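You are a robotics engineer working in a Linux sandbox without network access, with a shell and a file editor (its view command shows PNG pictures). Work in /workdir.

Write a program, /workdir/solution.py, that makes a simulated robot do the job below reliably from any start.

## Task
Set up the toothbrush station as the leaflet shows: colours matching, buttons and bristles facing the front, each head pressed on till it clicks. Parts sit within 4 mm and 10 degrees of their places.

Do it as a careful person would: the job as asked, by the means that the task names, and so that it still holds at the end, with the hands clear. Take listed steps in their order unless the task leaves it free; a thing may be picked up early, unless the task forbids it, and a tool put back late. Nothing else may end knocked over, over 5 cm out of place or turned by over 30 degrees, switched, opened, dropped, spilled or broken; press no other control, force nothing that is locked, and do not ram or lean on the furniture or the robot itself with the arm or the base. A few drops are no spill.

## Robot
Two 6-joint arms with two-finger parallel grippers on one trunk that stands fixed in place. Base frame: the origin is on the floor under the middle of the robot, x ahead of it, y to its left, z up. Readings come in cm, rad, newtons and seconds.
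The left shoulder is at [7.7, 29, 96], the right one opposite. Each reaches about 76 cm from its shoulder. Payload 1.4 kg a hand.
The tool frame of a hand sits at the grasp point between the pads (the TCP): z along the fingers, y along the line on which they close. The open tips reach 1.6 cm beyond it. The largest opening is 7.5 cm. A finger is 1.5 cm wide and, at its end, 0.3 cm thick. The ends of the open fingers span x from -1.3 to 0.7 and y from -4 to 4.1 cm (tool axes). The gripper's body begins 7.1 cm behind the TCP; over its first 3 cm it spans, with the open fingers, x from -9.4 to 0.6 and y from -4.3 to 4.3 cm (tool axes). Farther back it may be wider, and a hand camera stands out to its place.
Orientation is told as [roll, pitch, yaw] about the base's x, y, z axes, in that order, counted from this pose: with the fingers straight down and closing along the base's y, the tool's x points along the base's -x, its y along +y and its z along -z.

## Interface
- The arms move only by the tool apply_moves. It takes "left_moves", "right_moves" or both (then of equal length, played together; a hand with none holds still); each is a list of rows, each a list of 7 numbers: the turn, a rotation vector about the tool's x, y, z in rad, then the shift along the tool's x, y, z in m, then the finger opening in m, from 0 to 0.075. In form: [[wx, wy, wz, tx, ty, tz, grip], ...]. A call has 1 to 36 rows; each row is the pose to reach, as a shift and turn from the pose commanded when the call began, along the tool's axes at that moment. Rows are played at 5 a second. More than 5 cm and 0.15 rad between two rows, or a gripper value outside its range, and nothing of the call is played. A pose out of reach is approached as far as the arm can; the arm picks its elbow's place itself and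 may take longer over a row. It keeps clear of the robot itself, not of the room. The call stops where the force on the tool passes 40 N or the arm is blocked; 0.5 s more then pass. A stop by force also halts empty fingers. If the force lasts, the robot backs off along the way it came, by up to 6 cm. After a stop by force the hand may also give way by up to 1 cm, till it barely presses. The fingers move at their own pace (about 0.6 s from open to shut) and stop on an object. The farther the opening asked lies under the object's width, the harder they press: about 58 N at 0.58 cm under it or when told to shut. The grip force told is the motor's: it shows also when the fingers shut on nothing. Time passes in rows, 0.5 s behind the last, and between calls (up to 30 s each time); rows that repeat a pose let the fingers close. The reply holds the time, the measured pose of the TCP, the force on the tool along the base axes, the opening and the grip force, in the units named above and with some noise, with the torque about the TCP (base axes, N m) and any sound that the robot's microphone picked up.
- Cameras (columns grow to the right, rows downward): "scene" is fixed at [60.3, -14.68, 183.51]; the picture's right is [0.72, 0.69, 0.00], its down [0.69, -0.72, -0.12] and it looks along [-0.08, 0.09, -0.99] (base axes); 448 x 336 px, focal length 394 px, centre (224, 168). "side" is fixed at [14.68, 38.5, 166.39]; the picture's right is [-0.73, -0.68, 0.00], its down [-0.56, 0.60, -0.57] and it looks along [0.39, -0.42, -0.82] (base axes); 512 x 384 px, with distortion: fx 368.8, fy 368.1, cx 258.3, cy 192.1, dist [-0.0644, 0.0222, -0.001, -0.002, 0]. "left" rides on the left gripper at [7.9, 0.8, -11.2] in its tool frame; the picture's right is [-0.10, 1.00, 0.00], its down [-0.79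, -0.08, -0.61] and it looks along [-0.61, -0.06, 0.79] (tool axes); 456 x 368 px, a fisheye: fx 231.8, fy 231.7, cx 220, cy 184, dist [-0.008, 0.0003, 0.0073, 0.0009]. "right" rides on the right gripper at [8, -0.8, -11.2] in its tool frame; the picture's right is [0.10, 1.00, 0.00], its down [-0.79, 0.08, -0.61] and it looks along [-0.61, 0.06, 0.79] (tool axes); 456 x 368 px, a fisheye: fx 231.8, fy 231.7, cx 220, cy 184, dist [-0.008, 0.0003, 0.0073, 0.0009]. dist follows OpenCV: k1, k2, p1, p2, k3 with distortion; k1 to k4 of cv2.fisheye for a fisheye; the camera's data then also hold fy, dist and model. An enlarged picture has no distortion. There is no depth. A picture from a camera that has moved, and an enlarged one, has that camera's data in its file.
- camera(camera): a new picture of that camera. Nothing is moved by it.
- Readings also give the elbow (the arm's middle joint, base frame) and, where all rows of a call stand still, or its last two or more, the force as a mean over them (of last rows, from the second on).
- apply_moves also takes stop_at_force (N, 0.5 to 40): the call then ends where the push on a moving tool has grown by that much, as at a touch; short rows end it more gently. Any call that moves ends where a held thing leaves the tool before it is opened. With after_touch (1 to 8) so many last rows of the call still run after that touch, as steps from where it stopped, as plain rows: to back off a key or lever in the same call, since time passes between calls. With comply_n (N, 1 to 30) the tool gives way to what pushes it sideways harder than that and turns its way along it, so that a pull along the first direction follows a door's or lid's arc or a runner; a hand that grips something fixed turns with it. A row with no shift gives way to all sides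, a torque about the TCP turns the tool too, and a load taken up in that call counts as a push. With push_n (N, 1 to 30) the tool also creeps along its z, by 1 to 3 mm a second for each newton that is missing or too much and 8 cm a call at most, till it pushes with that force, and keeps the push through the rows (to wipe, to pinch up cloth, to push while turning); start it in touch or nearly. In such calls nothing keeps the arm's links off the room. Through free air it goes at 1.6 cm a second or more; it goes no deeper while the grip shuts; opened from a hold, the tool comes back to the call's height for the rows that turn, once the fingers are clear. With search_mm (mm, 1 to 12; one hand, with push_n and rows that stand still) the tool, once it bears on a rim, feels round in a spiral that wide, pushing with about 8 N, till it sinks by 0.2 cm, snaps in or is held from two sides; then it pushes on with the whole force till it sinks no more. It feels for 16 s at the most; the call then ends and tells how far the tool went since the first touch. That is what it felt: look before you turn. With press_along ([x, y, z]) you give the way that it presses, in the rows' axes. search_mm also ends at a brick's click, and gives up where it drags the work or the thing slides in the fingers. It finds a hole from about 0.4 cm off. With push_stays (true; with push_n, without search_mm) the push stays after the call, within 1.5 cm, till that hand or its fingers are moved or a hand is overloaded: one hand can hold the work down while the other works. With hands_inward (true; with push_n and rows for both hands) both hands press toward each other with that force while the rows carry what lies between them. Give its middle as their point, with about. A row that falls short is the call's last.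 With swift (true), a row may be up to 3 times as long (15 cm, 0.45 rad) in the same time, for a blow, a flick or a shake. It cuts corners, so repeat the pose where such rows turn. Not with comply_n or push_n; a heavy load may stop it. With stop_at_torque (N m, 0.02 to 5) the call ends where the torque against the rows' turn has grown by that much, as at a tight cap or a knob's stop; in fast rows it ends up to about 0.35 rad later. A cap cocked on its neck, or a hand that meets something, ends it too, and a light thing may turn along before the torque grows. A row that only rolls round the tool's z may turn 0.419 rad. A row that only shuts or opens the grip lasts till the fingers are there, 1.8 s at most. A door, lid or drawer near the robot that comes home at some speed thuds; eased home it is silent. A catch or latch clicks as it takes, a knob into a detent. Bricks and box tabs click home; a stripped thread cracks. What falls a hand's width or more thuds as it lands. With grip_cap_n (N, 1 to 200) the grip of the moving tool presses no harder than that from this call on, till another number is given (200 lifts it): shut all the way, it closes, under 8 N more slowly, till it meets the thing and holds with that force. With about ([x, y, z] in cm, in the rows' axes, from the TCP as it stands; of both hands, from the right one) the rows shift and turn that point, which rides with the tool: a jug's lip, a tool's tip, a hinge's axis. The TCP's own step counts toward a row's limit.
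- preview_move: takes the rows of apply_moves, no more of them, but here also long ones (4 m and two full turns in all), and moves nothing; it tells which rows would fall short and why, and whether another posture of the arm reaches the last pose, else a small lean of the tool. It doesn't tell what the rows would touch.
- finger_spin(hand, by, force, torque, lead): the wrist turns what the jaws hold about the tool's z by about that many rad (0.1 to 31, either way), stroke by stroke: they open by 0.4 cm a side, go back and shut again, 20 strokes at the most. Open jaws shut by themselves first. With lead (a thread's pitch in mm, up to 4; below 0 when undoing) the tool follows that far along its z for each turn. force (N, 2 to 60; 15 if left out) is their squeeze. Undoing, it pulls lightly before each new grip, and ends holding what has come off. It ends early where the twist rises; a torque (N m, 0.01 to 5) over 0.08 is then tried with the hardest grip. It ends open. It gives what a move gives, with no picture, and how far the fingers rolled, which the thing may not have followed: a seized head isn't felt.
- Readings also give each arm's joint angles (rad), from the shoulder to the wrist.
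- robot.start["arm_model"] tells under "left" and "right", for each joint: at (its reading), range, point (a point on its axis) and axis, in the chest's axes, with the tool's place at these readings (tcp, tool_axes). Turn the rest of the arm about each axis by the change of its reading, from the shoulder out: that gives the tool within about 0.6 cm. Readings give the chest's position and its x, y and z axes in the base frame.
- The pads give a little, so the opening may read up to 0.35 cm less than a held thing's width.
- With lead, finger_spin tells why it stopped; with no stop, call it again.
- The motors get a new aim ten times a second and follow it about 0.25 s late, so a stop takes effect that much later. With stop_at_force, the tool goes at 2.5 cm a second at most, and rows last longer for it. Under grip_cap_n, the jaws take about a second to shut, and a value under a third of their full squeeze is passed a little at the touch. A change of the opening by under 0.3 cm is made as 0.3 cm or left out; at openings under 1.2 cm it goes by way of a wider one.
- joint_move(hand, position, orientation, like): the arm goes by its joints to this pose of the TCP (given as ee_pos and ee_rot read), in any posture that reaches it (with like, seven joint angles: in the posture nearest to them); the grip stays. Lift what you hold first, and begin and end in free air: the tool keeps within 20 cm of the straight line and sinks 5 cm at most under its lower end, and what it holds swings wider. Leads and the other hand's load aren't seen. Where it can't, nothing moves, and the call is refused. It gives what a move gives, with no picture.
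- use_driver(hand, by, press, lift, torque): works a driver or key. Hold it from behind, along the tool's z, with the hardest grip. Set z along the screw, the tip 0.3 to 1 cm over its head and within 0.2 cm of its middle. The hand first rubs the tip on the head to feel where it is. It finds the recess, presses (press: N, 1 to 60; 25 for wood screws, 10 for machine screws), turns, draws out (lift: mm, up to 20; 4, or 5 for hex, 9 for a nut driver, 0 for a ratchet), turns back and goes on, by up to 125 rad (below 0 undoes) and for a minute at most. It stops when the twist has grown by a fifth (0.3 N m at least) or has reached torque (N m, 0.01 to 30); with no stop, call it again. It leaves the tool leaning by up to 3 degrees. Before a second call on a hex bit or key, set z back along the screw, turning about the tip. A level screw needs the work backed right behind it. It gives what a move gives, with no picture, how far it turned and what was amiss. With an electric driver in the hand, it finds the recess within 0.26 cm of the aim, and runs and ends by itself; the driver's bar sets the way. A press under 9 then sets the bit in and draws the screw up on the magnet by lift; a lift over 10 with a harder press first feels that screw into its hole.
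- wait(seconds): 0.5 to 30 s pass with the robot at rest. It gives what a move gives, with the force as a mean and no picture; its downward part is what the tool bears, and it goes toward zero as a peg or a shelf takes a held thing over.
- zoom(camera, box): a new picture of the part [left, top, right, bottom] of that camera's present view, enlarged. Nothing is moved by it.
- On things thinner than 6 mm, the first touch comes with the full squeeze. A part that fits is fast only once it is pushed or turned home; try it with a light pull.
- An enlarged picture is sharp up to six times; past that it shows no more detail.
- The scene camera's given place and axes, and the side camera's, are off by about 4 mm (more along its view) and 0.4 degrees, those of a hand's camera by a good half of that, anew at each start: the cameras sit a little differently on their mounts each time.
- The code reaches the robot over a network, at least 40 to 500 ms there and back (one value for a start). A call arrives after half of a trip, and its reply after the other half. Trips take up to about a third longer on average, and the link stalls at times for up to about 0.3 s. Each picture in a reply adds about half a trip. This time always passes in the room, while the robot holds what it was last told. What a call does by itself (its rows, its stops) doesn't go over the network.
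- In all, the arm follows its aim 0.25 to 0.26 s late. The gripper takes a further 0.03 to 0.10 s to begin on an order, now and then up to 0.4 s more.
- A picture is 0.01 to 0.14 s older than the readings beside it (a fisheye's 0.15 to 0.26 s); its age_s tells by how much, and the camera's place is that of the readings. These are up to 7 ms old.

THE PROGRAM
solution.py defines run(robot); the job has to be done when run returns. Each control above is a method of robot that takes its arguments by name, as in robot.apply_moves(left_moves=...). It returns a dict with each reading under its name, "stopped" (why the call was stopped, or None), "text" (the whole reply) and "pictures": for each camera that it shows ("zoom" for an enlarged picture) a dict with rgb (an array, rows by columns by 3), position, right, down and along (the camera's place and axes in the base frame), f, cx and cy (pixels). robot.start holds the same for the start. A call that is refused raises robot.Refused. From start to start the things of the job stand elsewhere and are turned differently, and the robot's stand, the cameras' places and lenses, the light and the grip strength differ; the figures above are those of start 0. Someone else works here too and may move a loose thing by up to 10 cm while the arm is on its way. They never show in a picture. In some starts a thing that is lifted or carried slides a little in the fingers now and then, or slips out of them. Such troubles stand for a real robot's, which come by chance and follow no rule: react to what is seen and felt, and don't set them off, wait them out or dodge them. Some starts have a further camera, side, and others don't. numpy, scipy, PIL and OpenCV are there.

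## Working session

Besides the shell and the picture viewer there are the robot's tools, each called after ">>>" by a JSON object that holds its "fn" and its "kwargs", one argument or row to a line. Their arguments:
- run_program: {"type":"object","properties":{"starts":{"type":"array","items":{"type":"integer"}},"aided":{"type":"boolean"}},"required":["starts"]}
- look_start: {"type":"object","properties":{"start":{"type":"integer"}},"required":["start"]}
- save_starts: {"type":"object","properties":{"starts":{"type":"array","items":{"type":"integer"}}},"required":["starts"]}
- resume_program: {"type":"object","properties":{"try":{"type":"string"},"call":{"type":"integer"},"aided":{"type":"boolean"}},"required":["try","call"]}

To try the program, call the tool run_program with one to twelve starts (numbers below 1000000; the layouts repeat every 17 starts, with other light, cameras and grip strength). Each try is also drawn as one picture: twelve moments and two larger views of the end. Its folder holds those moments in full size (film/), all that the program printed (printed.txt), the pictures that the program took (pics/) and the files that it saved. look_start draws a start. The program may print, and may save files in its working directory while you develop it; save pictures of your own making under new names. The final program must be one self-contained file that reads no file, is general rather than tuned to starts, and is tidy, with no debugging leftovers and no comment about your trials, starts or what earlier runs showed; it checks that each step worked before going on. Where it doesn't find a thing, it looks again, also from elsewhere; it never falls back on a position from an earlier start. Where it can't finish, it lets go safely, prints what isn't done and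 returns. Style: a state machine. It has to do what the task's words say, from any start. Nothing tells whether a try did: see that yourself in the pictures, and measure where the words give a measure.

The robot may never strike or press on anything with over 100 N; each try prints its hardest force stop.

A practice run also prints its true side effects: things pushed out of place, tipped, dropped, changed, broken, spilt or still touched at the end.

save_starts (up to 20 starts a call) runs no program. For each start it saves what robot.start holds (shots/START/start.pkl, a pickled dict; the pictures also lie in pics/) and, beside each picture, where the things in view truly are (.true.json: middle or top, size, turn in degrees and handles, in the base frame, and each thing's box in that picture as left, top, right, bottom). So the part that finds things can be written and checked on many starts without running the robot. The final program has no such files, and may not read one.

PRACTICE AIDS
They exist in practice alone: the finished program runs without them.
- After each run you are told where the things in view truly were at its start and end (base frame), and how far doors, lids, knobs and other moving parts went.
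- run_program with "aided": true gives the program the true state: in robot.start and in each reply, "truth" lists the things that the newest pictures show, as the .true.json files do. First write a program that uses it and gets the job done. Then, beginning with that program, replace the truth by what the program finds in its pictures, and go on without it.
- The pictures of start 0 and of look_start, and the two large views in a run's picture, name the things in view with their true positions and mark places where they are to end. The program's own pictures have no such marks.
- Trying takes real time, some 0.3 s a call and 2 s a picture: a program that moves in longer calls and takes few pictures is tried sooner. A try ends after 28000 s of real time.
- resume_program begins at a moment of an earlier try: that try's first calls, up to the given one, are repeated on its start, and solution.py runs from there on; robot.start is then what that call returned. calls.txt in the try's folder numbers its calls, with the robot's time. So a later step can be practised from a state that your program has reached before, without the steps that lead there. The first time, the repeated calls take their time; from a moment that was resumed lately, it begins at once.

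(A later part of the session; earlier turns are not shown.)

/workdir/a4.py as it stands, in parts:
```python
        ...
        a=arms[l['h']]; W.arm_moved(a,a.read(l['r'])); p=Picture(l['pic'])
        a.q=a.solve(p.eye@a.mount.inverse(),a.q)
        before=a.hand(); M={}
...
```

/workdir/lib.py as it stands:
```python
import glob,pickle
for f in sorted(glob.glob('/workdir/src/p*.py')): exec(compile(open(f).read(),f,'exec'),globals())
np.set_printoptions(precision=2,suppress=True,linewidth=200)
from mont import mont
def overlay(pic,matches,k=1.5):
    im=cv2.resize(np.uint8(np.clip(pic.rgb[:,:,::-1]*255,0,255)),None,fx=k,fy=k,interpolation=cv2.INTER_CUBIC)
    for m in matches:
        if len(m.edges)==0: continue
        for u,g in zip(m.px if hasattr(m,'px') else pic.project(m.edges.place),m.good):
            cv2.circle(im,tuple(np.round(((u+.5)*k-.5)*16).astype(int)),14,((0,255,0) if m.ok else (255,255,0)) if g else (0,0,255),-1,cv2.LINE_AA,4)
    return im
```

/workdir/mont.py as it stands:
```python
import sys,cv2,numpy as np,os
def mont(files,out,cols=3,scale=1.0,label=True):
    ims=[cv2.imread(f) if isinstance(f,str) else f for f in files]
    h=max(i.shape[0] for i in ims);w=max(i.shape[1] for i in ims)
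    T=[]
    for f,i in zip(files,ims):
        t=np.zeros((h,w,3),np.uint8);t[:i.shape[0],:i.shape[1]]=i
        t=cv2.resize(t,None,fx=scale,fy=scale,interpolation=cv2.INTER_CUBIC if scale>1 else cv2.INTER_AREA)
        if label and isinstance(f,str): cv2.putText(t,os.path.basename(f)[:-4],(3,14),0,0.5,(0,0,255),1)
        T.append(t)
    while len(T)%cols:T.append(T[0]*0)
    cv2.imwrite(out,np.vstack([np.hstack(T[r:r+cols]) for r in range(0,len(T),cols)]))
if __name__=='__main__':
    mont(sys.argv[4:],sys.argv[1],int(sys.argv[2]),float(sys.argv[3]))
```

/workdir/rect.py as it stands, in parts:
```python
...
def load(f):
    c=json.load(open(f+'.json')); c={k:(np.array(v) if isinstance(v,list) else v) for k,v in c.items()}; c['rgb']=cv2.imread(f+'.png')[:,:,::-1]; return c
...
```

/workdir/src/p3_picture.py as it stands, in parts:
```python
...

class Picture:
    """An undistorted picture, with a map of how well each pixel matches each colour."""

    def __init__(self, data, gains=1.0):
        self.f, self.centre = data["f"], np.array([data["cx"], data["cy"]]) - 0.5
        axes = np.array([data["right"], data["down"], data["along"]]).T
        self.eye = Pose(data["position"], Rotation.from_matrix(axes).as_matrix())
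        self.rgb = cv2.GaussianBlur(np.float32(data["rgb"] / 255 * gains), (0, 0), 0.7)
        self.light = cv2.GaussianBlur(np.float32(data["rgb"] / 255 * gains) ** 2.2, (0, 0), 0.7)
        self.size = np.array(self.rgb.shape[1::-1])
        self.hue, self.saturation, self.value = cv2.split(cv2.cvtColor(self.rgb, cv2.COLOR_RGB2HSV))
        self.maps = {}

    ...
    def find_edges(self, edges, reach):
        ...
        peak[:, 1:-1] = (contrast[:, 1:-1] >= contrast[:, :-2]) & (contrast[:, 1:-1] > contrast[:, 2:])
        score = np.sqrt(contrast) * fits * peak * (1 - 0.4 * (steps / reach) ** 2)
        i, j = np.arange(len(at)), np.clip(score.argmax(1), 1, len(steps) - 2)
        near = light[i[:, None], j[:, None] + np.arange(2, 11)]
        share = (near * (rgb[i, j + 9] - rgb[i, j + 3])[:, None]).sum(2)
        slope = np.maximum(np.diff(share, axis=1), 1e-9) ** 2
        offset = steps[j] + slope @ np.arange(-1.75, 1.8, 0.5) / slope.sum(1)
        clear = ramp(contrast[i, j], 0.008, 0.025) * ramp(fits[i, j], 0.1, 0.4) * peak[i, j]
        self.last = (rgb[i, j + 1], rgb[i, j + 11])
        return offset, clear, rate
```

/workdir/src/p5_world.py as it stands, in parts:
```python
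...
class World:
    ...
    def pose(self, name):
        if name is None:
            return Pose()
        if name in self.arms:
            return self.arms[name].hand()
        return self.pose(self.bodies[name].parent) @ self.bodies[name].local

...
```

View /workdir/tmp/a.png

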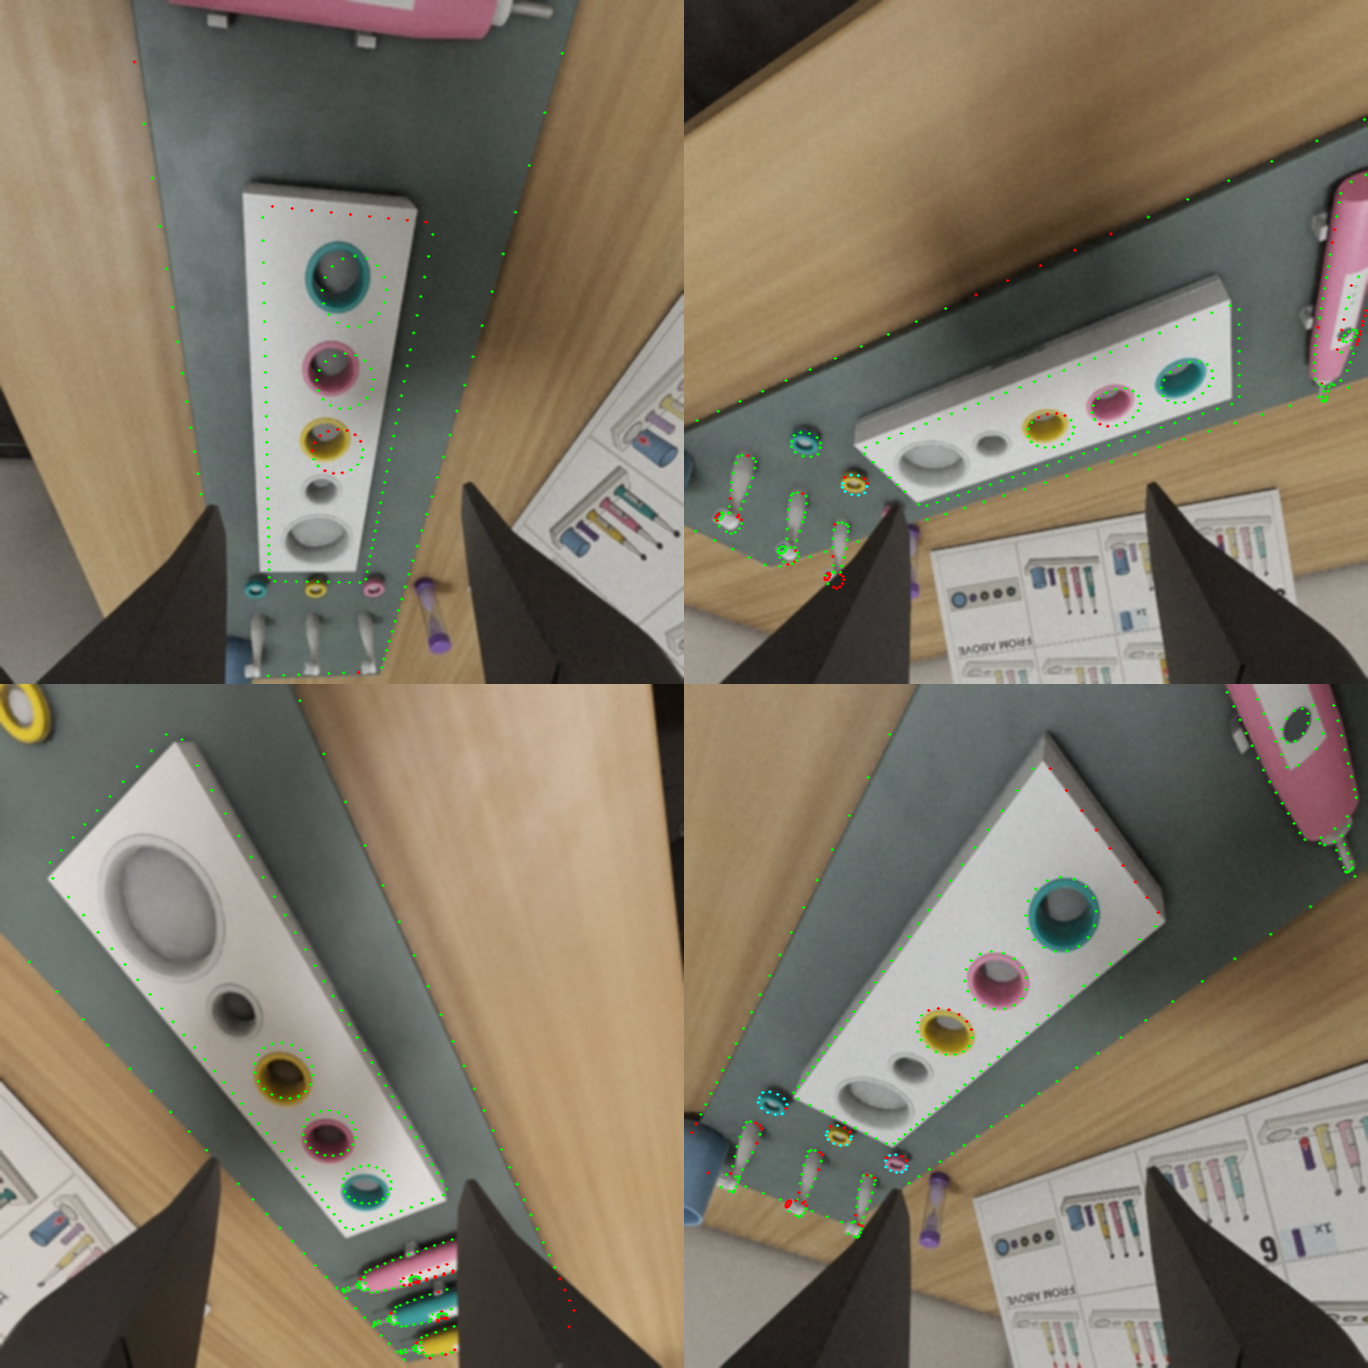

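```bash
cd /workdir && python3 mont.py tmp/a.png 3 1.0 runs/003_start9/pics/00[1-9]_zoom.png && python3 mont.py tmp/b.png 3 1.0 runs/004_start9/pics/0{18_left,19_zoom,20_zoom,24_right,25_zoom,29_right}.png
```

```text
(no output)
```

View /workdir/tmp/a.png

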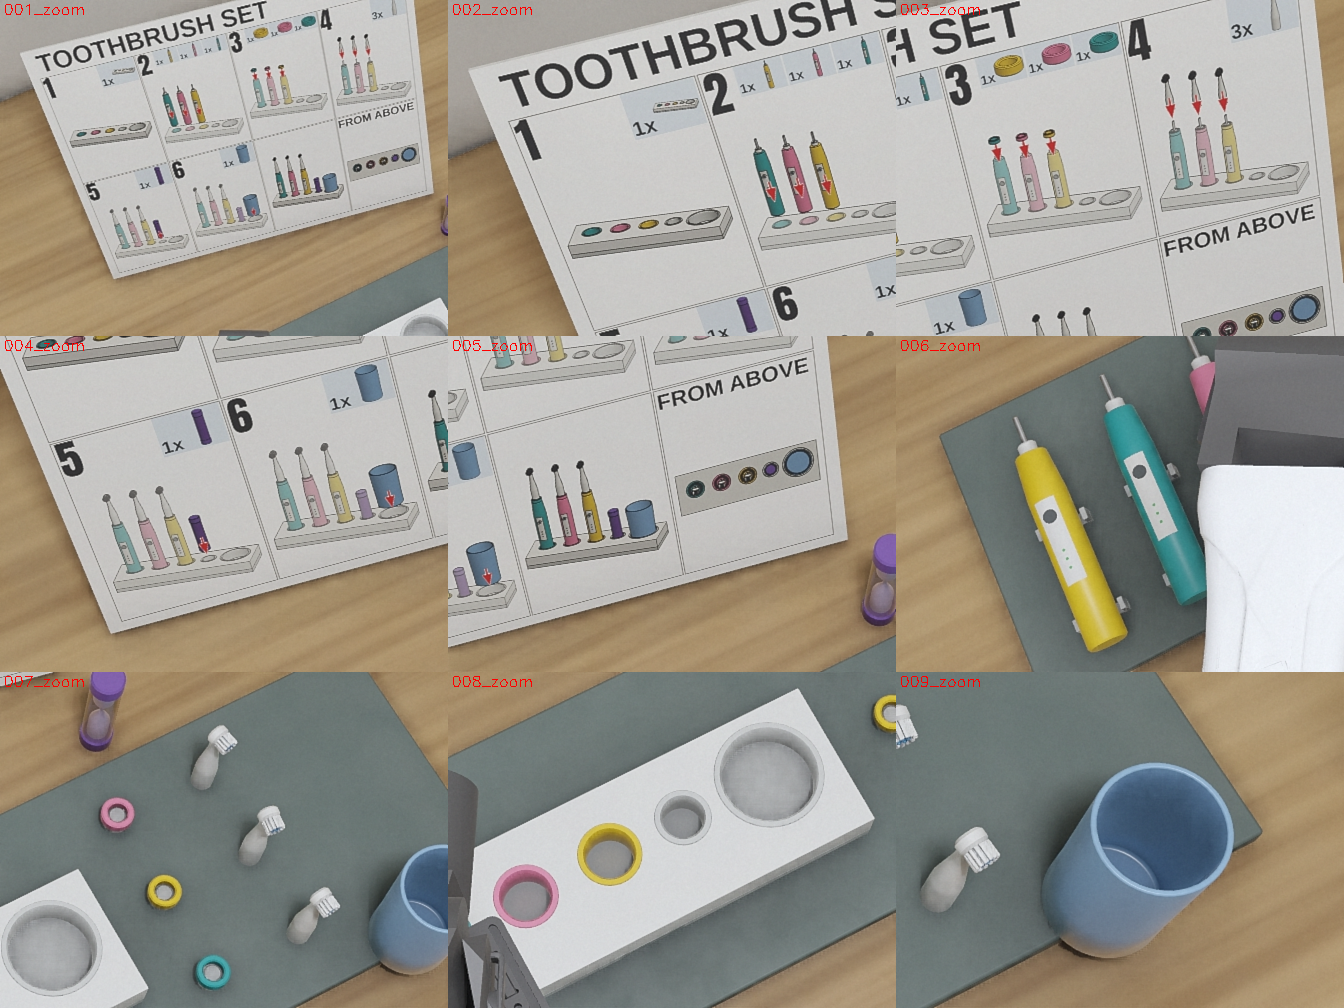

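View /workdir/tmp/b.png

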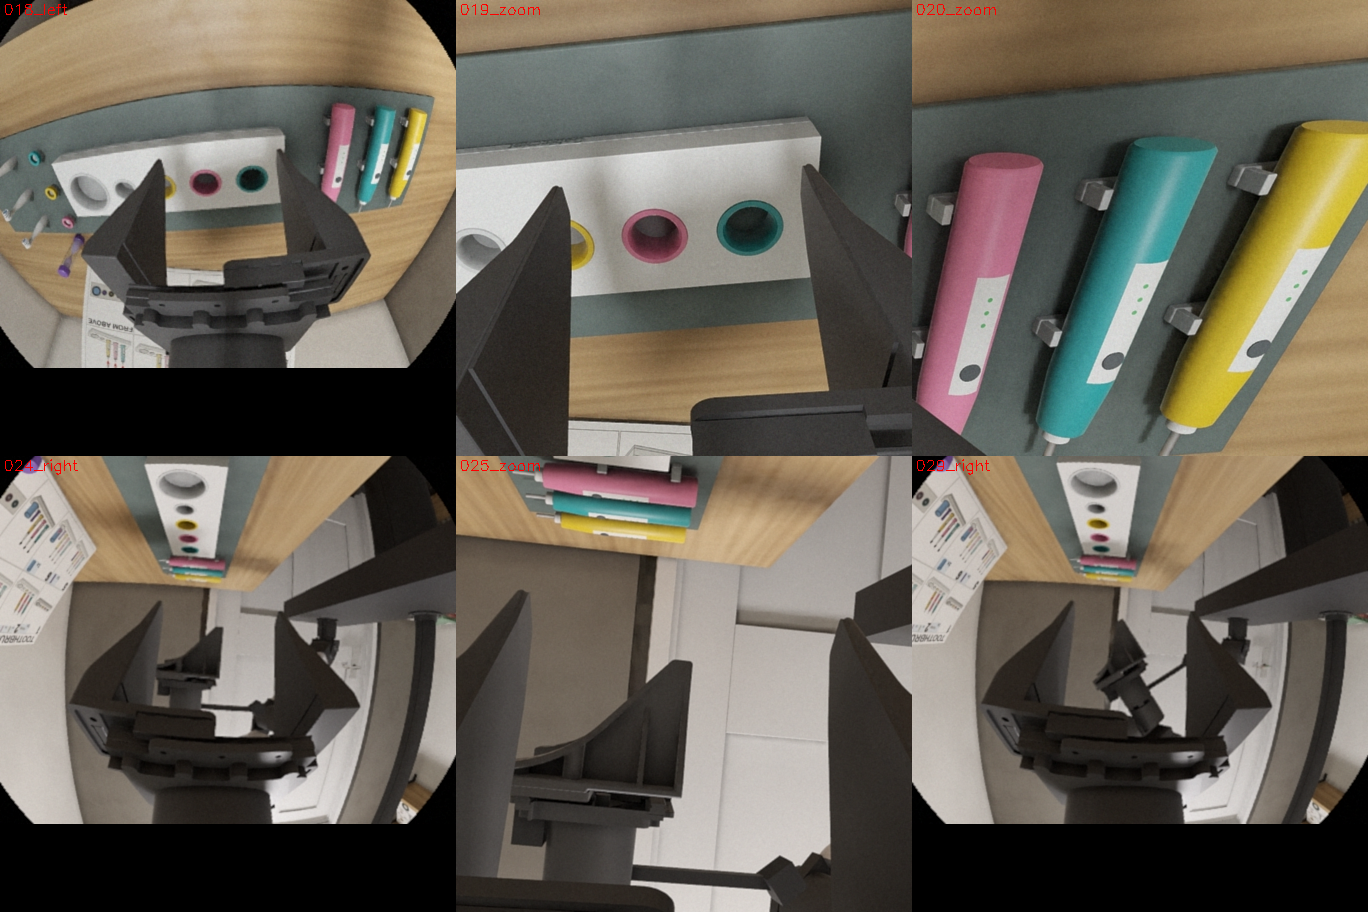

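```bash
cd /workdir && cat > a5.py <<'E'
from lib import *
s=pickle.load(open('shots/0/start.pkl','rb'))
for h in('left','right'):
    m=s['arm_model'][h]
    for k in m: print(h,k,np.round(np.array(m[k]),3).tolist() if not isinstance(m[k],str) else m[k])
print([k for k in s])
import json
for n in range(17):
    s=pickle.load(open(f'shots/{n}/start.pkl','rb'))
    T={}
    for f in glob.glob(f'shots/{n}/pics/*.true.json'):
        for t in json.load(open(f))['things']: T[t['name']+str(t['centre'])]=t
    print(n,s['chest position'],s['left_ee_pos'],s['right_ee_pos'],list(s['pictures']),[(t['name'][:6],t['centre'],t['size'],t['yaw']) for t in T.values() if not any(k in t['name'] for k in('handle','ring','head','timer','beaker','station','board'))])
E
python3 a5.py; cat runs/005_start0/calls.txt | head -20; cat e_cal.py
```

```text
left at [0.541, 0.272, 0.0, 1.518, 1.343, 1.563, 0.533]
left range [[-2.583, 3.019], [-1.536, 2.059], [0.0, 0.0], [0.035, 3.054], [-1.536, 1.536], [0.035, 3.107], [-2.059, 2.059]]
left point [[6.0, 30.0, -4.09], [7.71, 28.97, 0.0], [7.71, 28.97, 0.0], [13.79, 25.31, 25.43], [35.41, 12.32, 25.96], [38.85, 10.26, 18.59], [35.48, 12.26, 15.03]]
left axis [[0.0, 0.0, -1.0], [0.515, 0.857, 0.0], [0.0, 0.0, 0.0], [0.515, 0.857, 0.0], [0.515, 0.857, 0.0], [0.857, -0.515, 0.008], [-0.003, 0.011, 1.0]]
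1 3.0 s apply_moves
2 5.1 s apply_moves
3 10.0 s apply_moves
4 10.2 s zoom
5 12.6 s apply_moves
6 12.7 s zoom
7 15.1 s apply_moves
8 15.3 s zoom
9 17.9 s apply_moves
10 18.1 s zoom
11 20.9 s apply_moves
12 21.0 s zoom
13 22.9 s apply_moves
14 23.1 s zoom
15 25.1 s apply_moves
16 25.2 s zoom
17 27.7 s apply_moves
18 27.8 s zoom
19 30.7 s apply_moves
20 30.8 s zoom
def pose(r,h): return np.array(r[h+'_ee_pos']), Rot.from_euler('xyz',r[h+'_ee_rot']).as_matrix()@R0
def joints(r,h): return np.array(r[h+'_joint angles'])[[0,1,3,4,5,6]]
def run(robot):
    H=('left','right'); K={h:Kin(robot.start,h) for h in H}
    cmd={h:pose(robot.start,h) for h in H}; Q={h:joints(robot.start,h) for h in H}
    st=[t for t in robot.start['truth'] if 'station' in t['name']]
    bd=[t for t in robot.start['truth'] if t['name']=='brush head']
    C=np.array(st[0]['centre']); C[2]=78.3
    log=[]
    def goq(h,q,g=0.075):
        p0,Rr=cmd[h]
        n=2
        while True:
            P=[K[h].fk(Q[h]+(q-Q[h])*k/n) for k in range(1,n+1)]
            A=[cmd[h]]+P
            if all(np.linalg.norm(a[0]-b[0])<4 and np.linalg.norm(lg(a[1].T@b[1]))<0.13 for a,b in zip(A,A[1:])) or n>33: break
            n+=1
        rows=[list(lg(Rr.T@R))+list(Rr.T@(p-p0)/100)+[g] for p,R in P]; rows+=[rows[-1]]*2
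        r=robot.apply_moves(**{h+'_moves':rows}); cmd[h]=P[-1]; Q[h]=q
        p,R=pose(r,h); print(h,np.round(P[-1][0],1),np.round(p-P[-1][0],2),np.round(np.degrees(joints(r,h)-q),2),r[h+'_force'],r['stopped'],[k for k in r if 'reach' in k or 'clear' in k])
        return r
    rng=np.random.default_rng(1)
    park={'left':K['left'].ik(np.array([25,45,102.]),ori(20,30))[0],'right':K['right'].ik(np.array([25,-45,102.]),ori(20,-30))[0]}
    for h in H: goq(h,park[h])
    for h in H:
        n=0
        while n<22:
            p=C+[rng.uniform(-22,0),rng.uniform(-20,20),rng.uniform(13,26)]
            R=ori(rng.uniform(-5,60),rng.uniform(-70,70),rng.uniform(-35,35))
            c=p+R@[7.9,0,-11.2]; d=R.T@(C-c); d/=np.linalg.norm(d)
            if c[2]<91 or not(-0.38<d[0]<-0.15 and abs(d[1])<0.2) or np.linalg.norm(C-c)>42: continue
            q,m,_=K[h].ik(p,R,park[h])
            if m<0.15: continue
            if min(K[h].fk(Q[h]+(q-Q[h])*k/8)[0][2] for k in range(9))<90: continue
            r=goq(h,q); n+=1
            z=robot.zoom(camera=h,box=[100,20,340,200])
            r.pop('truth',None)
            log.append(dict(h=h,r=r,qc=q,pic=z['pictures']['zoom']))
        goq(h,park[h])
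    s=dict(robot.start)
    pickle.dump((s,log),open('cal.pkl','wb'))Traceback (most recent call last):
    return bound(*args, **kwds)
numpy._core._exceptions._UFuncOutputCastingError: Cannot cast ufunc 'multiply' output from dtype('float64') to dtype('bool') with casting rule 'same_kind'

During handling of the above exception, another exception occurred:

Traceback (most recent call last):
  File "/workdir/a5.py", line 5, in <module>
    for k in m: print(h,k,np.round(np.array(m[k]),3).tolist() if not isinstance(m[k],str) else m[k])
                          ~~~~~~~~^^^^^^^^^^^^^^^^^^
numpy._core._exceptions._UFuncOutputCastingError: Cannot cast ufunc 'multiply' output from dtype('float64') to dtype('bool') with casting rule 'same_kind'
```

```bash
cd /workdir && sed -i 's/np.round(np.array(m\[k\]),3).tolist() if not isinstance(m\[k\],str) else m\[k\]/m[k]/' a5.py && python3 a5.py | cut -c1-420
```

```text
left at [0.54123, 0.2721, 0.0, 1.51791, 1.34338, 1.56347, 0.53337]
left range [[-2.58309, 3.01942], [-1.53589, 2.05949], [0.0, 0.0], [0.03491, 3.05433], [-1.53589, 1.53589], [0.03491, 3.10669], [-2.05949, 2.05949]]
left point [[6.0, 30.0, -4.09], [7.71, 28.97, 0.0], [7.71, 28.97, 0.0], [13.79, 25.31, 25.43], [35.41, 12.32, 25.96], [38.85, 10.26, 18.59], [35.48, 12.26, 15.03]]
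left axis [[0.0, 0.0, -1.0], [0.5151, 0.8571, 0.0], [0.0, 0.0, 0.0], [0.5151, 0.8571, 0.0], [0.5151, 0.8571, 0.0], [0.8571, -0.5151, 0.0083], [-0.0033, 0.0106, 0.9999]]
left slides [False, False, False, False, False, False, False]
left tcp [31.12, 12.15, 1.91]
left tool_axes [[-1.0, 0.0079, -0.0034], [0.0079, 0.9999, -0.0106], [0.0033, -0.0106, -0.9999]]
right at [-0.59778, 0.09041, 0.0, 1.5776, 1.4776, 1.58074, -0.58678]
right range [[-2.58309, 3.01942], [-1.53589, 2.05949], [0.0, 0.0], [0.03491, 3.05433], [-1.53589, 1.53589], [0.03491, 3.10669], [-2.05949, 2.05949]]
right point [[6.0, -30.0, -4.09], [7.65, -31.12, 0.0], [7.65, -31.12, 0.0], [9.62, -32.46, 26.29], [30.26, -46.52, 29.89], [33.5, -48.72, 22.47], [30.2, -46.52, 18.96]]
right axis [[0.0, 0.0, 1.0], [0.5628, 0.8266, 0.0], [0.0, 0.0, 0.0], [0.5628, 0.8266, 0.0], [0.5628, 0.8266, 0.0], [-0.8266, 0.5628, 0.0041], [-0.009, -0.0059, -0.9999]]
right slides [False, False, False, False, False, False, False]
right tcp [25.69, -46.55, 5.9]
right tool_axes [[-0.9999, 0.0111, 0.0089], [0.011, 0.9999, -0.006], [-0.009, -0.0059, -0.9999]]
['stopped', 'text', 't', 'left_ee_pos', 'left_ee_rot', 'left_force', 'left_torque', 'left_opening', 'left_grasp_force', 'left_joint angles', 'left_elbow', 'right_ee_pos', 'right_ee_rot', 'right_force', 'right_torque', 'right_opening', 'right_grasp_force', 'right_joint angles', 'right_elbow', 'chest position', 'chest axes', 'pictures', 'arm_model']
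0 [-0.0, -0.0, 95.99] [31.12, 12.14, 97.92] [25.69, -46.55, 101.91] ['scene', 'right', 'left', 'side'] []
1 [0.01, -0.0, 96.0] [35.63, 26.18, 97.84] [28.41, -42.0, 97.73] ['scene', 'right', 'left', 'side'] []Traceback (most recent call last):
  File "/workdir/a5.py", line 13, in <module>
    print(n,s['chest position'],s['left_ee_pos'],s['right_ee_pos'],list(s['pictures']),[(t['name'][:6],t['centre'],t['size'],t['yaw']) for t in T.values() if not any(k in t['name'] for k in('handle','ring','head','timer','beaker','station','board'))])
                                                                                                                   ~^^^^^^^^
KeyError: 'size'
```

```bash
cd /workdir && df -h . | tail -1; nproc; free -g | head -2; python3 -c "import scipy,cv2,numpy;print(scipy.__version__,cv2.__version__,numpy.__version__)"
cat > src/p1_math.py <<'E'
import cv2
import numpy as np
from scipy.spatial.transform import Rotation

EX, EY, EZ = np.eye(3)
FINGERS_DOWN = np.diag([-1.0, 1.0, -1.0])
SKEWS = np.cross(np.eye(3), np.eye(3)[:, None]).reshape(3, 9)


# ------------------------------------------------------------------ geometry
# Lengths are in cm. Vectors, rotations and poses may come singly or in arrays.

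def dot(a, b):
    return (a * b).sum(-1)


def norm(v):
    return np.sqrt(dot(v, v))


def unit(v):
    v = np.asarray(v, float)
    return v / np.maximum(norm(v), 1e-12)[..., None]


def cross(a, b):
    return a[..., [1, 2, 0]] * b[..., [2, 0, 1]] - a[..., [2, 0, 1]] * b[..., [1, 2, 0]]


def along(amount, direction):
    return np.asarray(amount, float)[..., None] * direction


def square_to(v, axis):
    return v - along(dot(v, axis), axis)


def ramp(x, low, high):
    return np.clip((x - low) / (high - low), 0, 1)


def wrapped(degrees):
    return (degrees + 180) % 360 - 180


def heading(v):
    return np.degrees(np.arctan2(v[..., 1], v[..., 0]))


def angle_between(a, b):
    return np.degrees(np.arccos(np.clip(dot(unit(a), unit(b)), -1, 1)))


def angle_about(axis, a, b):
    """The angle (rad) of the turn about an axis that lines a up with b."""
    return np.arctan2(dot(cross(a, b), axis), dot(square_to(a, axis), b))


def skew(v):
    return (v @ SKEWS).reshape(v.shape[:-1] + (3, 3))


def turn(w):
    """The rotation matrix of a rotation vector."""
    angle, k = np.maximum(norm(w), 1e-9)[..., None, None], skew(w)
    return np.eye(3) + np.sin(angle) / angle * k + 2 * (np.sin(angle / 2) / angle) ** 2 * k @ k


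def turn_of(R):
    """The rotation vector of a rotation matrix."""
    return Rotation.from_matrix(R).as_rotvec()


def turned(R, v):
    return (R @ v[..., None])[..., 0]


def yawed(degrees):
    return turn(along(np.radians(degrees), EZ))


def swing(a, b):
    """The least rotation that takes direction a to direction b."""
    axis = cross(a, b + 1e-9 * np.array([0.8, 0.5, 0.3]))
    return turn(along(np.radians(angle_between(a, b)), unit(axis)))


def aim(pitch, yaw=0.0):
    """A tool orientation: fingers down, tipped forward by pitch, then turned by yaw."""
    return yawed(yaw) @ turn(along(np.radians(pitch), -EY)) @ FINGERS_DOWN


def combinations(*lists):
    return [a.ravel() for a in np.meshgrid(*lists, indexing="ij")]


class Pose:
    """A rigid placement: position p and axes R."""

    def __init__(self, p=(0, 0, 0), R=np.eye(3)):
        self.p, self.R = np.array(p, float), R
        if self.p.shape[:-1] != R.shape[:-2]:
            self.p, self.R = self.p + 0 * R[..., 0], R + 0 * self.p[..., None]

    def __matmul__(self, other):
        return Pose(self.p + turned(self.R, other.p), self.R @ other.R)

    def __getitem__(self, index):
        return Pose(self.p[index], self.R[index])

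    @property
    def axis(self):
        return self.R[..., 2]

    def inverse(self):
        back = np.swapaxes(self.R, -1, -2)
        return Pose(-turned(back, self.p), back)

    def out(self, points):
        """Points given in this pose's axes, in outer axes (for an array of poses: for each)."""
        moved = np.asarray(points, float) @ np.swapaxes(self.R, -1, -2)
        return moved + (self.p[..., None, :] if moved.ndim > self.p.ndim > 1 else self.p)

    def into(self, points):
        return (np.asarray(points, float) - self.p) @ self.R

    def shifted(self, d):
        return Pose(self.p + d, self.R)

    def nudged(self, twist):
        return Pose(self.p + twist[..., :3], turn(twist[..., 3:]) @ self.R)

    def to(self, other):
        """The shift and the turn, in outer axes, that lead to another pose."""
        return np.concatenate([other.p - self.p, turn_of(other.R @ self.inverse().R)], -1)

    @staticmethod
    def join(poses):
        return Pose(np.concatenate([x.p.reshape(-1, 3) for x in poses]),
                    np.concatenate([x.R.reshape(-1, 3, 3) for x in poses]))


def lever(origin, point, axes=np.eye(3)):
    """Maps a twist about origin, given along axes, to the twist about point."""
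    found = np.zeros((6, 6))
    found[:3, :3] = found[3:, 3:] = axes
    found[:3, 3:] = -skew(point - origin) @ axes
    return found

E
cat > src/p4_arm.py <<'E'

# ---------------------------------------------------------------------- arms

JOINTS = [0, 1, 3, 4, 5, 6]
LINK_MASSES = np.array([0.0, 1.4, 1.0, 0.45, 0.35, 0.7])
FRICTION_LAG = np.radians([0.12, 0.35, 0.45, 0.7, 0.5, 0.55])
OPEN = 7.5

# What the readings may be off by: the arm's foot, the joints' zeros, their sag per N m, the
# camera's mount, play in the joints, and a rest that changes slowly with the posture.
FOOT, ZEROS, SAG, MOUNT, PLAY, REST = (slice(k, k + 6) for k in range(0, 36, 6))
ARM_SPREAD = np.r_[0.7, 0.4, 0.4, np.radians([0.5, 1.3, 0.4]),
                   np.radians([0.4, 0.8, 1.3, 2.0, 2.0, 2.5]),
                   np.radians([0.01, 0.08, 0.15, 0.25, 0.35, 0.8]),
                   0.22, 0.22, 0.3, np.radians([0.3, 0.3, 0.3]),
                   np.radians([0.04, 0.03, 0.03, 0.05, 0.09, 0.09]),
                   0.08, 0.08, 0.08, np.radians([0.12, 0.12, 0.12])]


def tool_pose(reply, side):
    spin = Rotation.from_euler("xyz", reply[side + "_ee_rot"]).as_matrix()
    return Pose(reply[side + "_ee_pos"], spin @ FINGERS_DOWN)


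class Arm:
    """One arm: its kinematics as read, their estimated errors, and its latest readings."""

    def __init__(self, start, side):
        model, chest = start["arm_model"][side], np.array(start["chest position"])
        self.side, self.sign = side, 1 if side == "left" else -1
        self.q0 = np.array(model["at"])[JOINTS]
        self.limits = np.array(model["range"])[JOINTS]
        self.points = np.array(model["point"])[JOINTS] + chest
        self.axes = unit(np.array(model["axis"])[JOINTS])
        self.tool0 = Pose(model["tcp"] + chest,
                          Rotation.from_matrix(np.array(model["tool_axes"]).T).as_matrix())
        self.square_up()
        self.lens = start["pictures"][side]
        self.mount = tool_pose(start, side).inverse() @ camera_pose(self.lens)
        self.errors = np.zeros(len(ARM_SPREAD))
        self.errors[SAG] = np.radians([0, 0.04, 0.05, 0.3, 0.9, 0.3])
        self.q, self.trend, self.grip = self.q0, np.zeros(6), OPEN
        self.read(start)

    def square_up(self):
        """Restates the model with the wrist straight and its axes exactly square to each other."""
        straight = np.r_[self.q0[:4], np.pi / 2, self.q0[5]]
        (self.tool0, points, axes), self.q0 = self.chain(straight), straight
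        axes[1:4] = unit(square_to(axes[1], axes[0]))
        axes[4] = unit(square_to(axes[4], axes[1]))
        axes[5] = unit(square_to(square_to(axes[5], axes[1]), axes[4]))
        points[4:] = points[4] + dot(points[5] - points[4], axes[4]) * axes[4]
        self.points, self.axes = points[0] + square_to(points - points[0], axes[1]), axes

    def read(self, reply):
        """Takes in a reply's readings and returns how far each joint has moved."""
        q = self.solve(tool_pose(reply, self.side))
        moved, self.q = q - self.q, q
        self.opening = reply[self.side + "_opening"]
        self.squeeze = reply[self.side + "_grasp_force"]
        self.force = np.array(reply.get(self.side + "_mean force", reply[self.side + "_force"]))
        return moved

    def chain(self, q):
        """The tool's pose, and each joint's point and axis, for ideal joints at q."""
        turns = turn(along(q - self.q0, self.axes))
        R, p = np.eye(3), np.zeros(3)
        points, axes = np.empty((2,) + q.shape + (3,))
        for i in range(6):
            points[..., i, :], axes[..., i, :] = R @ self.points[i] + p, R @ self.axes[i]
            R = R @ turns[..., i, :, :]
            p = points[..., i, :] - R @ self.points[i]
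        return Pose(p, R) @ self.tool0, points, axes

    def solve(self, tool):
        """The ideal joint angles for a tool pose, elbow up. Beyond reach the elbow is straight."""
        (foot, shoulder, elbow, wrist, centre, _), axes = self.points, self.axes
        moved = tool @ self.tool0.inverse()
        target = moved.out(centre) - foot
        swivel = angle_about(axes[0], centre - foot, target)
        back = turn(along(-swivel, axes[0]))
        R, hinge = back @ moved.R, axes[1]
        aside = np.arcsin(np.clip(dot(R @ axes[5], cross(axes[4], axes[5])), -1, 1))
        pitch = angle_about(hinge, axes[5], R @ axes[5])
        pitched = turn(along(pitch, hinge))
        roll = angle_about(R @ axes[5], pitched @ axes[4], R @ axes[4])
        span = turned(back, target) + foot - pitched @ (centre - wrist) - shoulder
        upper, fore = elbow - shoulder, wrist - elbow
        cos = (dot(span, span) - upper @ upper - fore @ fore) / (2 * norm(upper) * norm(fore))
        bend = np.arccos(np.clip(cos, -1, 1)) - angle_about(hinge, upper, fore)
        lift = angle_about(hinge, upper + turn(along(bend, hinge)) @ fore, span)
        q = self.q0 + np.stack([swivel, lift, bend, pitch - lift - bend, aside, roll], -1)
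        return (q + np.pi) % (2 * np.pi) - np.pi

    def weights(self, q):
        """Roughly the torque (N m) that the arm's own weight puts on each joint."""
        tool, points, axes = self.chain(q)
        ends = np.concatenate([points[..., 1:, :], tool.p[..., None, :]], -2)
        middles = points + np.array([0.5, 0.5, 0.5, 1, 0.2, 0.55])[:, None] * (ends - points)
        borne = np.triu(np.ones((6, 6))) * LINK_MASSES
        moment = borne @ middles - borne.sum(1)[:, None] * points
        return 0.098 * dot(axes, cross(moment, -EZ))

    def bent(self, q):
        return self.errors[ZEROS] + self.errors[PLAY] + self.errors[SAG] * self.weights(q)

    def foot(self):
        origin = Pose(self.points[0])
        return origin.nudged(self.errors[FOOT]) @ origin.inverse()

    def frames(self, q):
        """Where the tool and the joints truly are when the joints read q."""
        tool, points, _ = self.chain(q + self.bent(q))
        foot = self.foot()
        return (foot @ tool).nudged(self.errors[REST]), foot.out(points)

    def hand(self):
        return self.frames(self.q)[0]

    def hand_rates(self):
        """How the true tool pose changes with each error."""
        tool, points, axes = self.chain(self.q + self.bent(self.q))
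        J = np.vstack([cross(axes, tool.p - points).T, axes.T])
        return np.hstack([lever(self.points[0], tool.p), J, J * self.weights(self.q),
                          np.zeros((6, 6)), J, np.eye(6)])

    def eye_in_hand(self):
        return self.mount.nudged(self.errors[MOUNT])

    def joints_for(self, hand):
        """The readings at which the tool truly has this pose."""
        q = self.solve(self.foot().inverse() @ hand.nudged(-self.errors[REST]))
        return q - self.bent(q - self.bent(q))

    def leeway(self, q):
        """How far (rad) a posture is from the joints' ends and from a straight elbow."""
        ends = np.minimum(q - self.limits[:, 0], self.limits[:, 1] - q).min(-1)
        return np.minimum(ends, q[..., 2] - 0.42)

    def window(self, points):
        """The box in the fisheye picture whose enlargement shows these points."""
        at = (self.hand() @ self.eye_in_hand()).into(points)
        flat = np.clip(at[:, :2] / np.maximum(at[:, 2:], 1.0), (-1.1, -0.92), (1.1, 0.8))
        low, high = flat.min(0), flat.max(0)
        half = max((high - low).max() / 2, 0.17)
        middle = (low + high) / 2
        low, high = np.minimum(low, middle - 0.8 * half), np.maximum(high, middle + 0.8 * half)

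        def bend(x, y):
            r = max(np.hypot(x, y), 1e-6)
            return self.lens["f"] * np.arctan(r) / r * np.array([x, y])
        box = [bend(low[0], middle[1])[0], bend(middle[0], low[1])[1],
               bend(high[0], middle[1])[0], bend(middle[0], high[1])[1]]
        box = np.add(box, [self.lens["cx"], self.lens["cy"]] * 2)
        return [int(round(v)) for v in np.clip(box, 0, self.lens["rgb"].shape[1::-1] * 2)]
E
python3 - <<'E'
import re
s=open('/workdir/src/p3_picture.py').read()
s=s.replace('''        axes = np.array([data["right"], data["down"], data["along"]]).T
        self.eye = Pose(data["position"], Rotation.from_matrix(axes).as_matrix())
''','''        self.eye = camera_pose(data)
''').replace('''class Picture:''','''def camera_pose(data):
    axes = np.array([data["right"], data["down"], data["along"]]).T
    return Pose(data["position"], Rotation.from_matrix(axes).as_matrix())


class Picture:''').replace("        self.last = (rgb[i, j + 1], rgb[i, j + 11])\n","")
open('/workdir/src/p3_picture.py','w').write(s)
E
cat > a5.py <<'E'
from lib import *
import time
print(skew(np.array([1.,2,3])))
s,log=pickle.load(open(f'runs/005_start9/cal.pkl','rb'))
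arms={h:Arm(s,h) for h in('left','right')}
E=[];D=[]
for l in log:
    a=arms[l['h']]; a.read(l['r']); E.append(a.q-np.array(l['r'][l['h']+'_joint angles'])[JOINTS]); D.append(a.chain(a.q)[0].to(tool_pose(l['r'],l['h'])))
print(np.degrees(np.std(E,0)),np.degrees(np.mean(E,0)),abs(np.array(D)).max(0))
q=a.q+np.random.randn(5000,6)*.2
t=time.time();H,P=a.frames(q);print(time.time()-t); t=time.time(); q2=a.joints_for(H); print(time.time()-t,np.percentile(abs(q2-q).max(1),[50,99])*1e3)
t=time.time()
for i in range(100): a.hand()
print((time.time()-t)*10,'ms')
print(a.hand().into(a.frames(a.q)[1]))
E
python3 a5.py; sed -i 's/a.q=a.solve(p.eye@a.mount.inverse(),a.q)/a.q=a.solve(p.eye@a.mount.inverse())/' a4.py; python3 a4.py | tail -12 | cut -c1-330
```

```text
/dev/vda        252G  1.6G   80G   2% /
2
               total        used        free      shared  buff/cache   available
Mem:               3           0           3           0           0           3
1.16.1 4.12.0 2.3.5
[[ 0. -3.  2.]
 [ 3.  0. -1.]
 [-2.  1.  0.]]
[0.05 0.08 0.1  0.08 0.06 0.05] [-0.   -0.   -0.02  0.04 -0.   -0.  ] [0. 0. 0. 0. 0. 0.]
0.06481504440307617
0.06616377830505371 [0. 0.]
0.30153512954711914 ms
[[ 29.05 -26.18  -4.31]
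 [ 26.38 -24.2   -7.41]
 [ 14.51 -15.79 -29.45]
 [ -4.58  -0.23 -24.02]
 [ -4.41  -0.   -16.63]
 [ -4.41  -0.   -16.63]]
32 right [-0.07  0.11  0.05] [ 0.08 -0.03  0.02] st:1.0/2 bo:1.0/1 ha:0.7/1 ha:0.7/1 ha:0.4/0 ri:0.9/1 ri:0.9/1
40 right [-0.03 -0.04 -0.03] [-0.05  0.02 -0.16] st:0.9/2 bo:1.0/1 ha:0.8/1 ha:0.9/1 ri:0.9/0 ri:0.7/0 ri:0.8/0 he:0.8/1 he:0.9/1
10.473127841949463 [52.19 -1.25 78.23] -0.22661014084711248
    board1 [ 0.03 -0.05 -0.03] 0.1    handle2 [-8.2  21.14  1.85] -92.4    handle3 [-8.17 27.39  1.84] 92.6    handle4 [-8.17 33.63  1.89] 92.5    ring5 [ -5.99 -18.55   0.91] 0.2    ring6 [  0.06 -18.56   0.86] 0.2    ring7 [  6.05 -18.54   0.86] 0.2    head8 [ -5.91 -25.12   0.  ] 7.7    head9 [  0.08 -25.05   0.02] -12.2    h
0 left [ 0.38 -0.3   0.68] [-0.67 -1.72  1.2 ] st:0.9/1 bo:1.0/2
8 right [0.38 0.05 0.56] [ 0.96 -0.74 -1.65] st:1.0/1 bo:0.9/2 ha:0.7/1 ha:0.5/1 ha:0.6/1
16 left [ 0.02 -0.04  0.01] [-0.16 -0.04  0.11] st:0.9/1 bo:0.7/2 ha:0.7/1 ha:0.6/1 ha:0.6/1 ri:0.9/0 ri:0.9/0
24 left [ 0.03 -0.03  0.01] [-0.08  0.03 -0.09] st:1.0/1 bo:0.9/1 ri:0.7/0 ri:0.6/0 he:0.8/1 he:0.6/1 he:0.8/2
32 right [-0.05  0.05  0.05] [ 0.07 -0.02  0.02] st:1.0/1 bo:0.9/1 ha:0.6/1 ha:0.7/0 ha:0.5/1
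40 right [-0.18 -0.   -0.03] [-0.    0.24  0.2 ] st:0.9/3 bo:0.9/1 ha:0.8/1 ha:0.9/1 ha:0.7/1
10.748270511627197 [42.45  8.84 77.78] -0.058247138966632014
    board1 [ 0.01 -0.   -0.03] 0.1    handle2 [-8.22 21.15  1.89] -93.3    handle3 [-8.19 27.43  1.87] 92.8    handle4 [-8.17 33.7   1.86] 92.0    ring5 [ -5.91 -18.73   0.82] 0.1    ring6 [  0.07 -18.84   0.85] 0.1    ring7 [  6.07 -18.83   0.83] 0.1    head8 [ -5.86 -25.44  -0.03] 5.1    head9 [  0.23 -25.43  -0.01] -9.1    he
```

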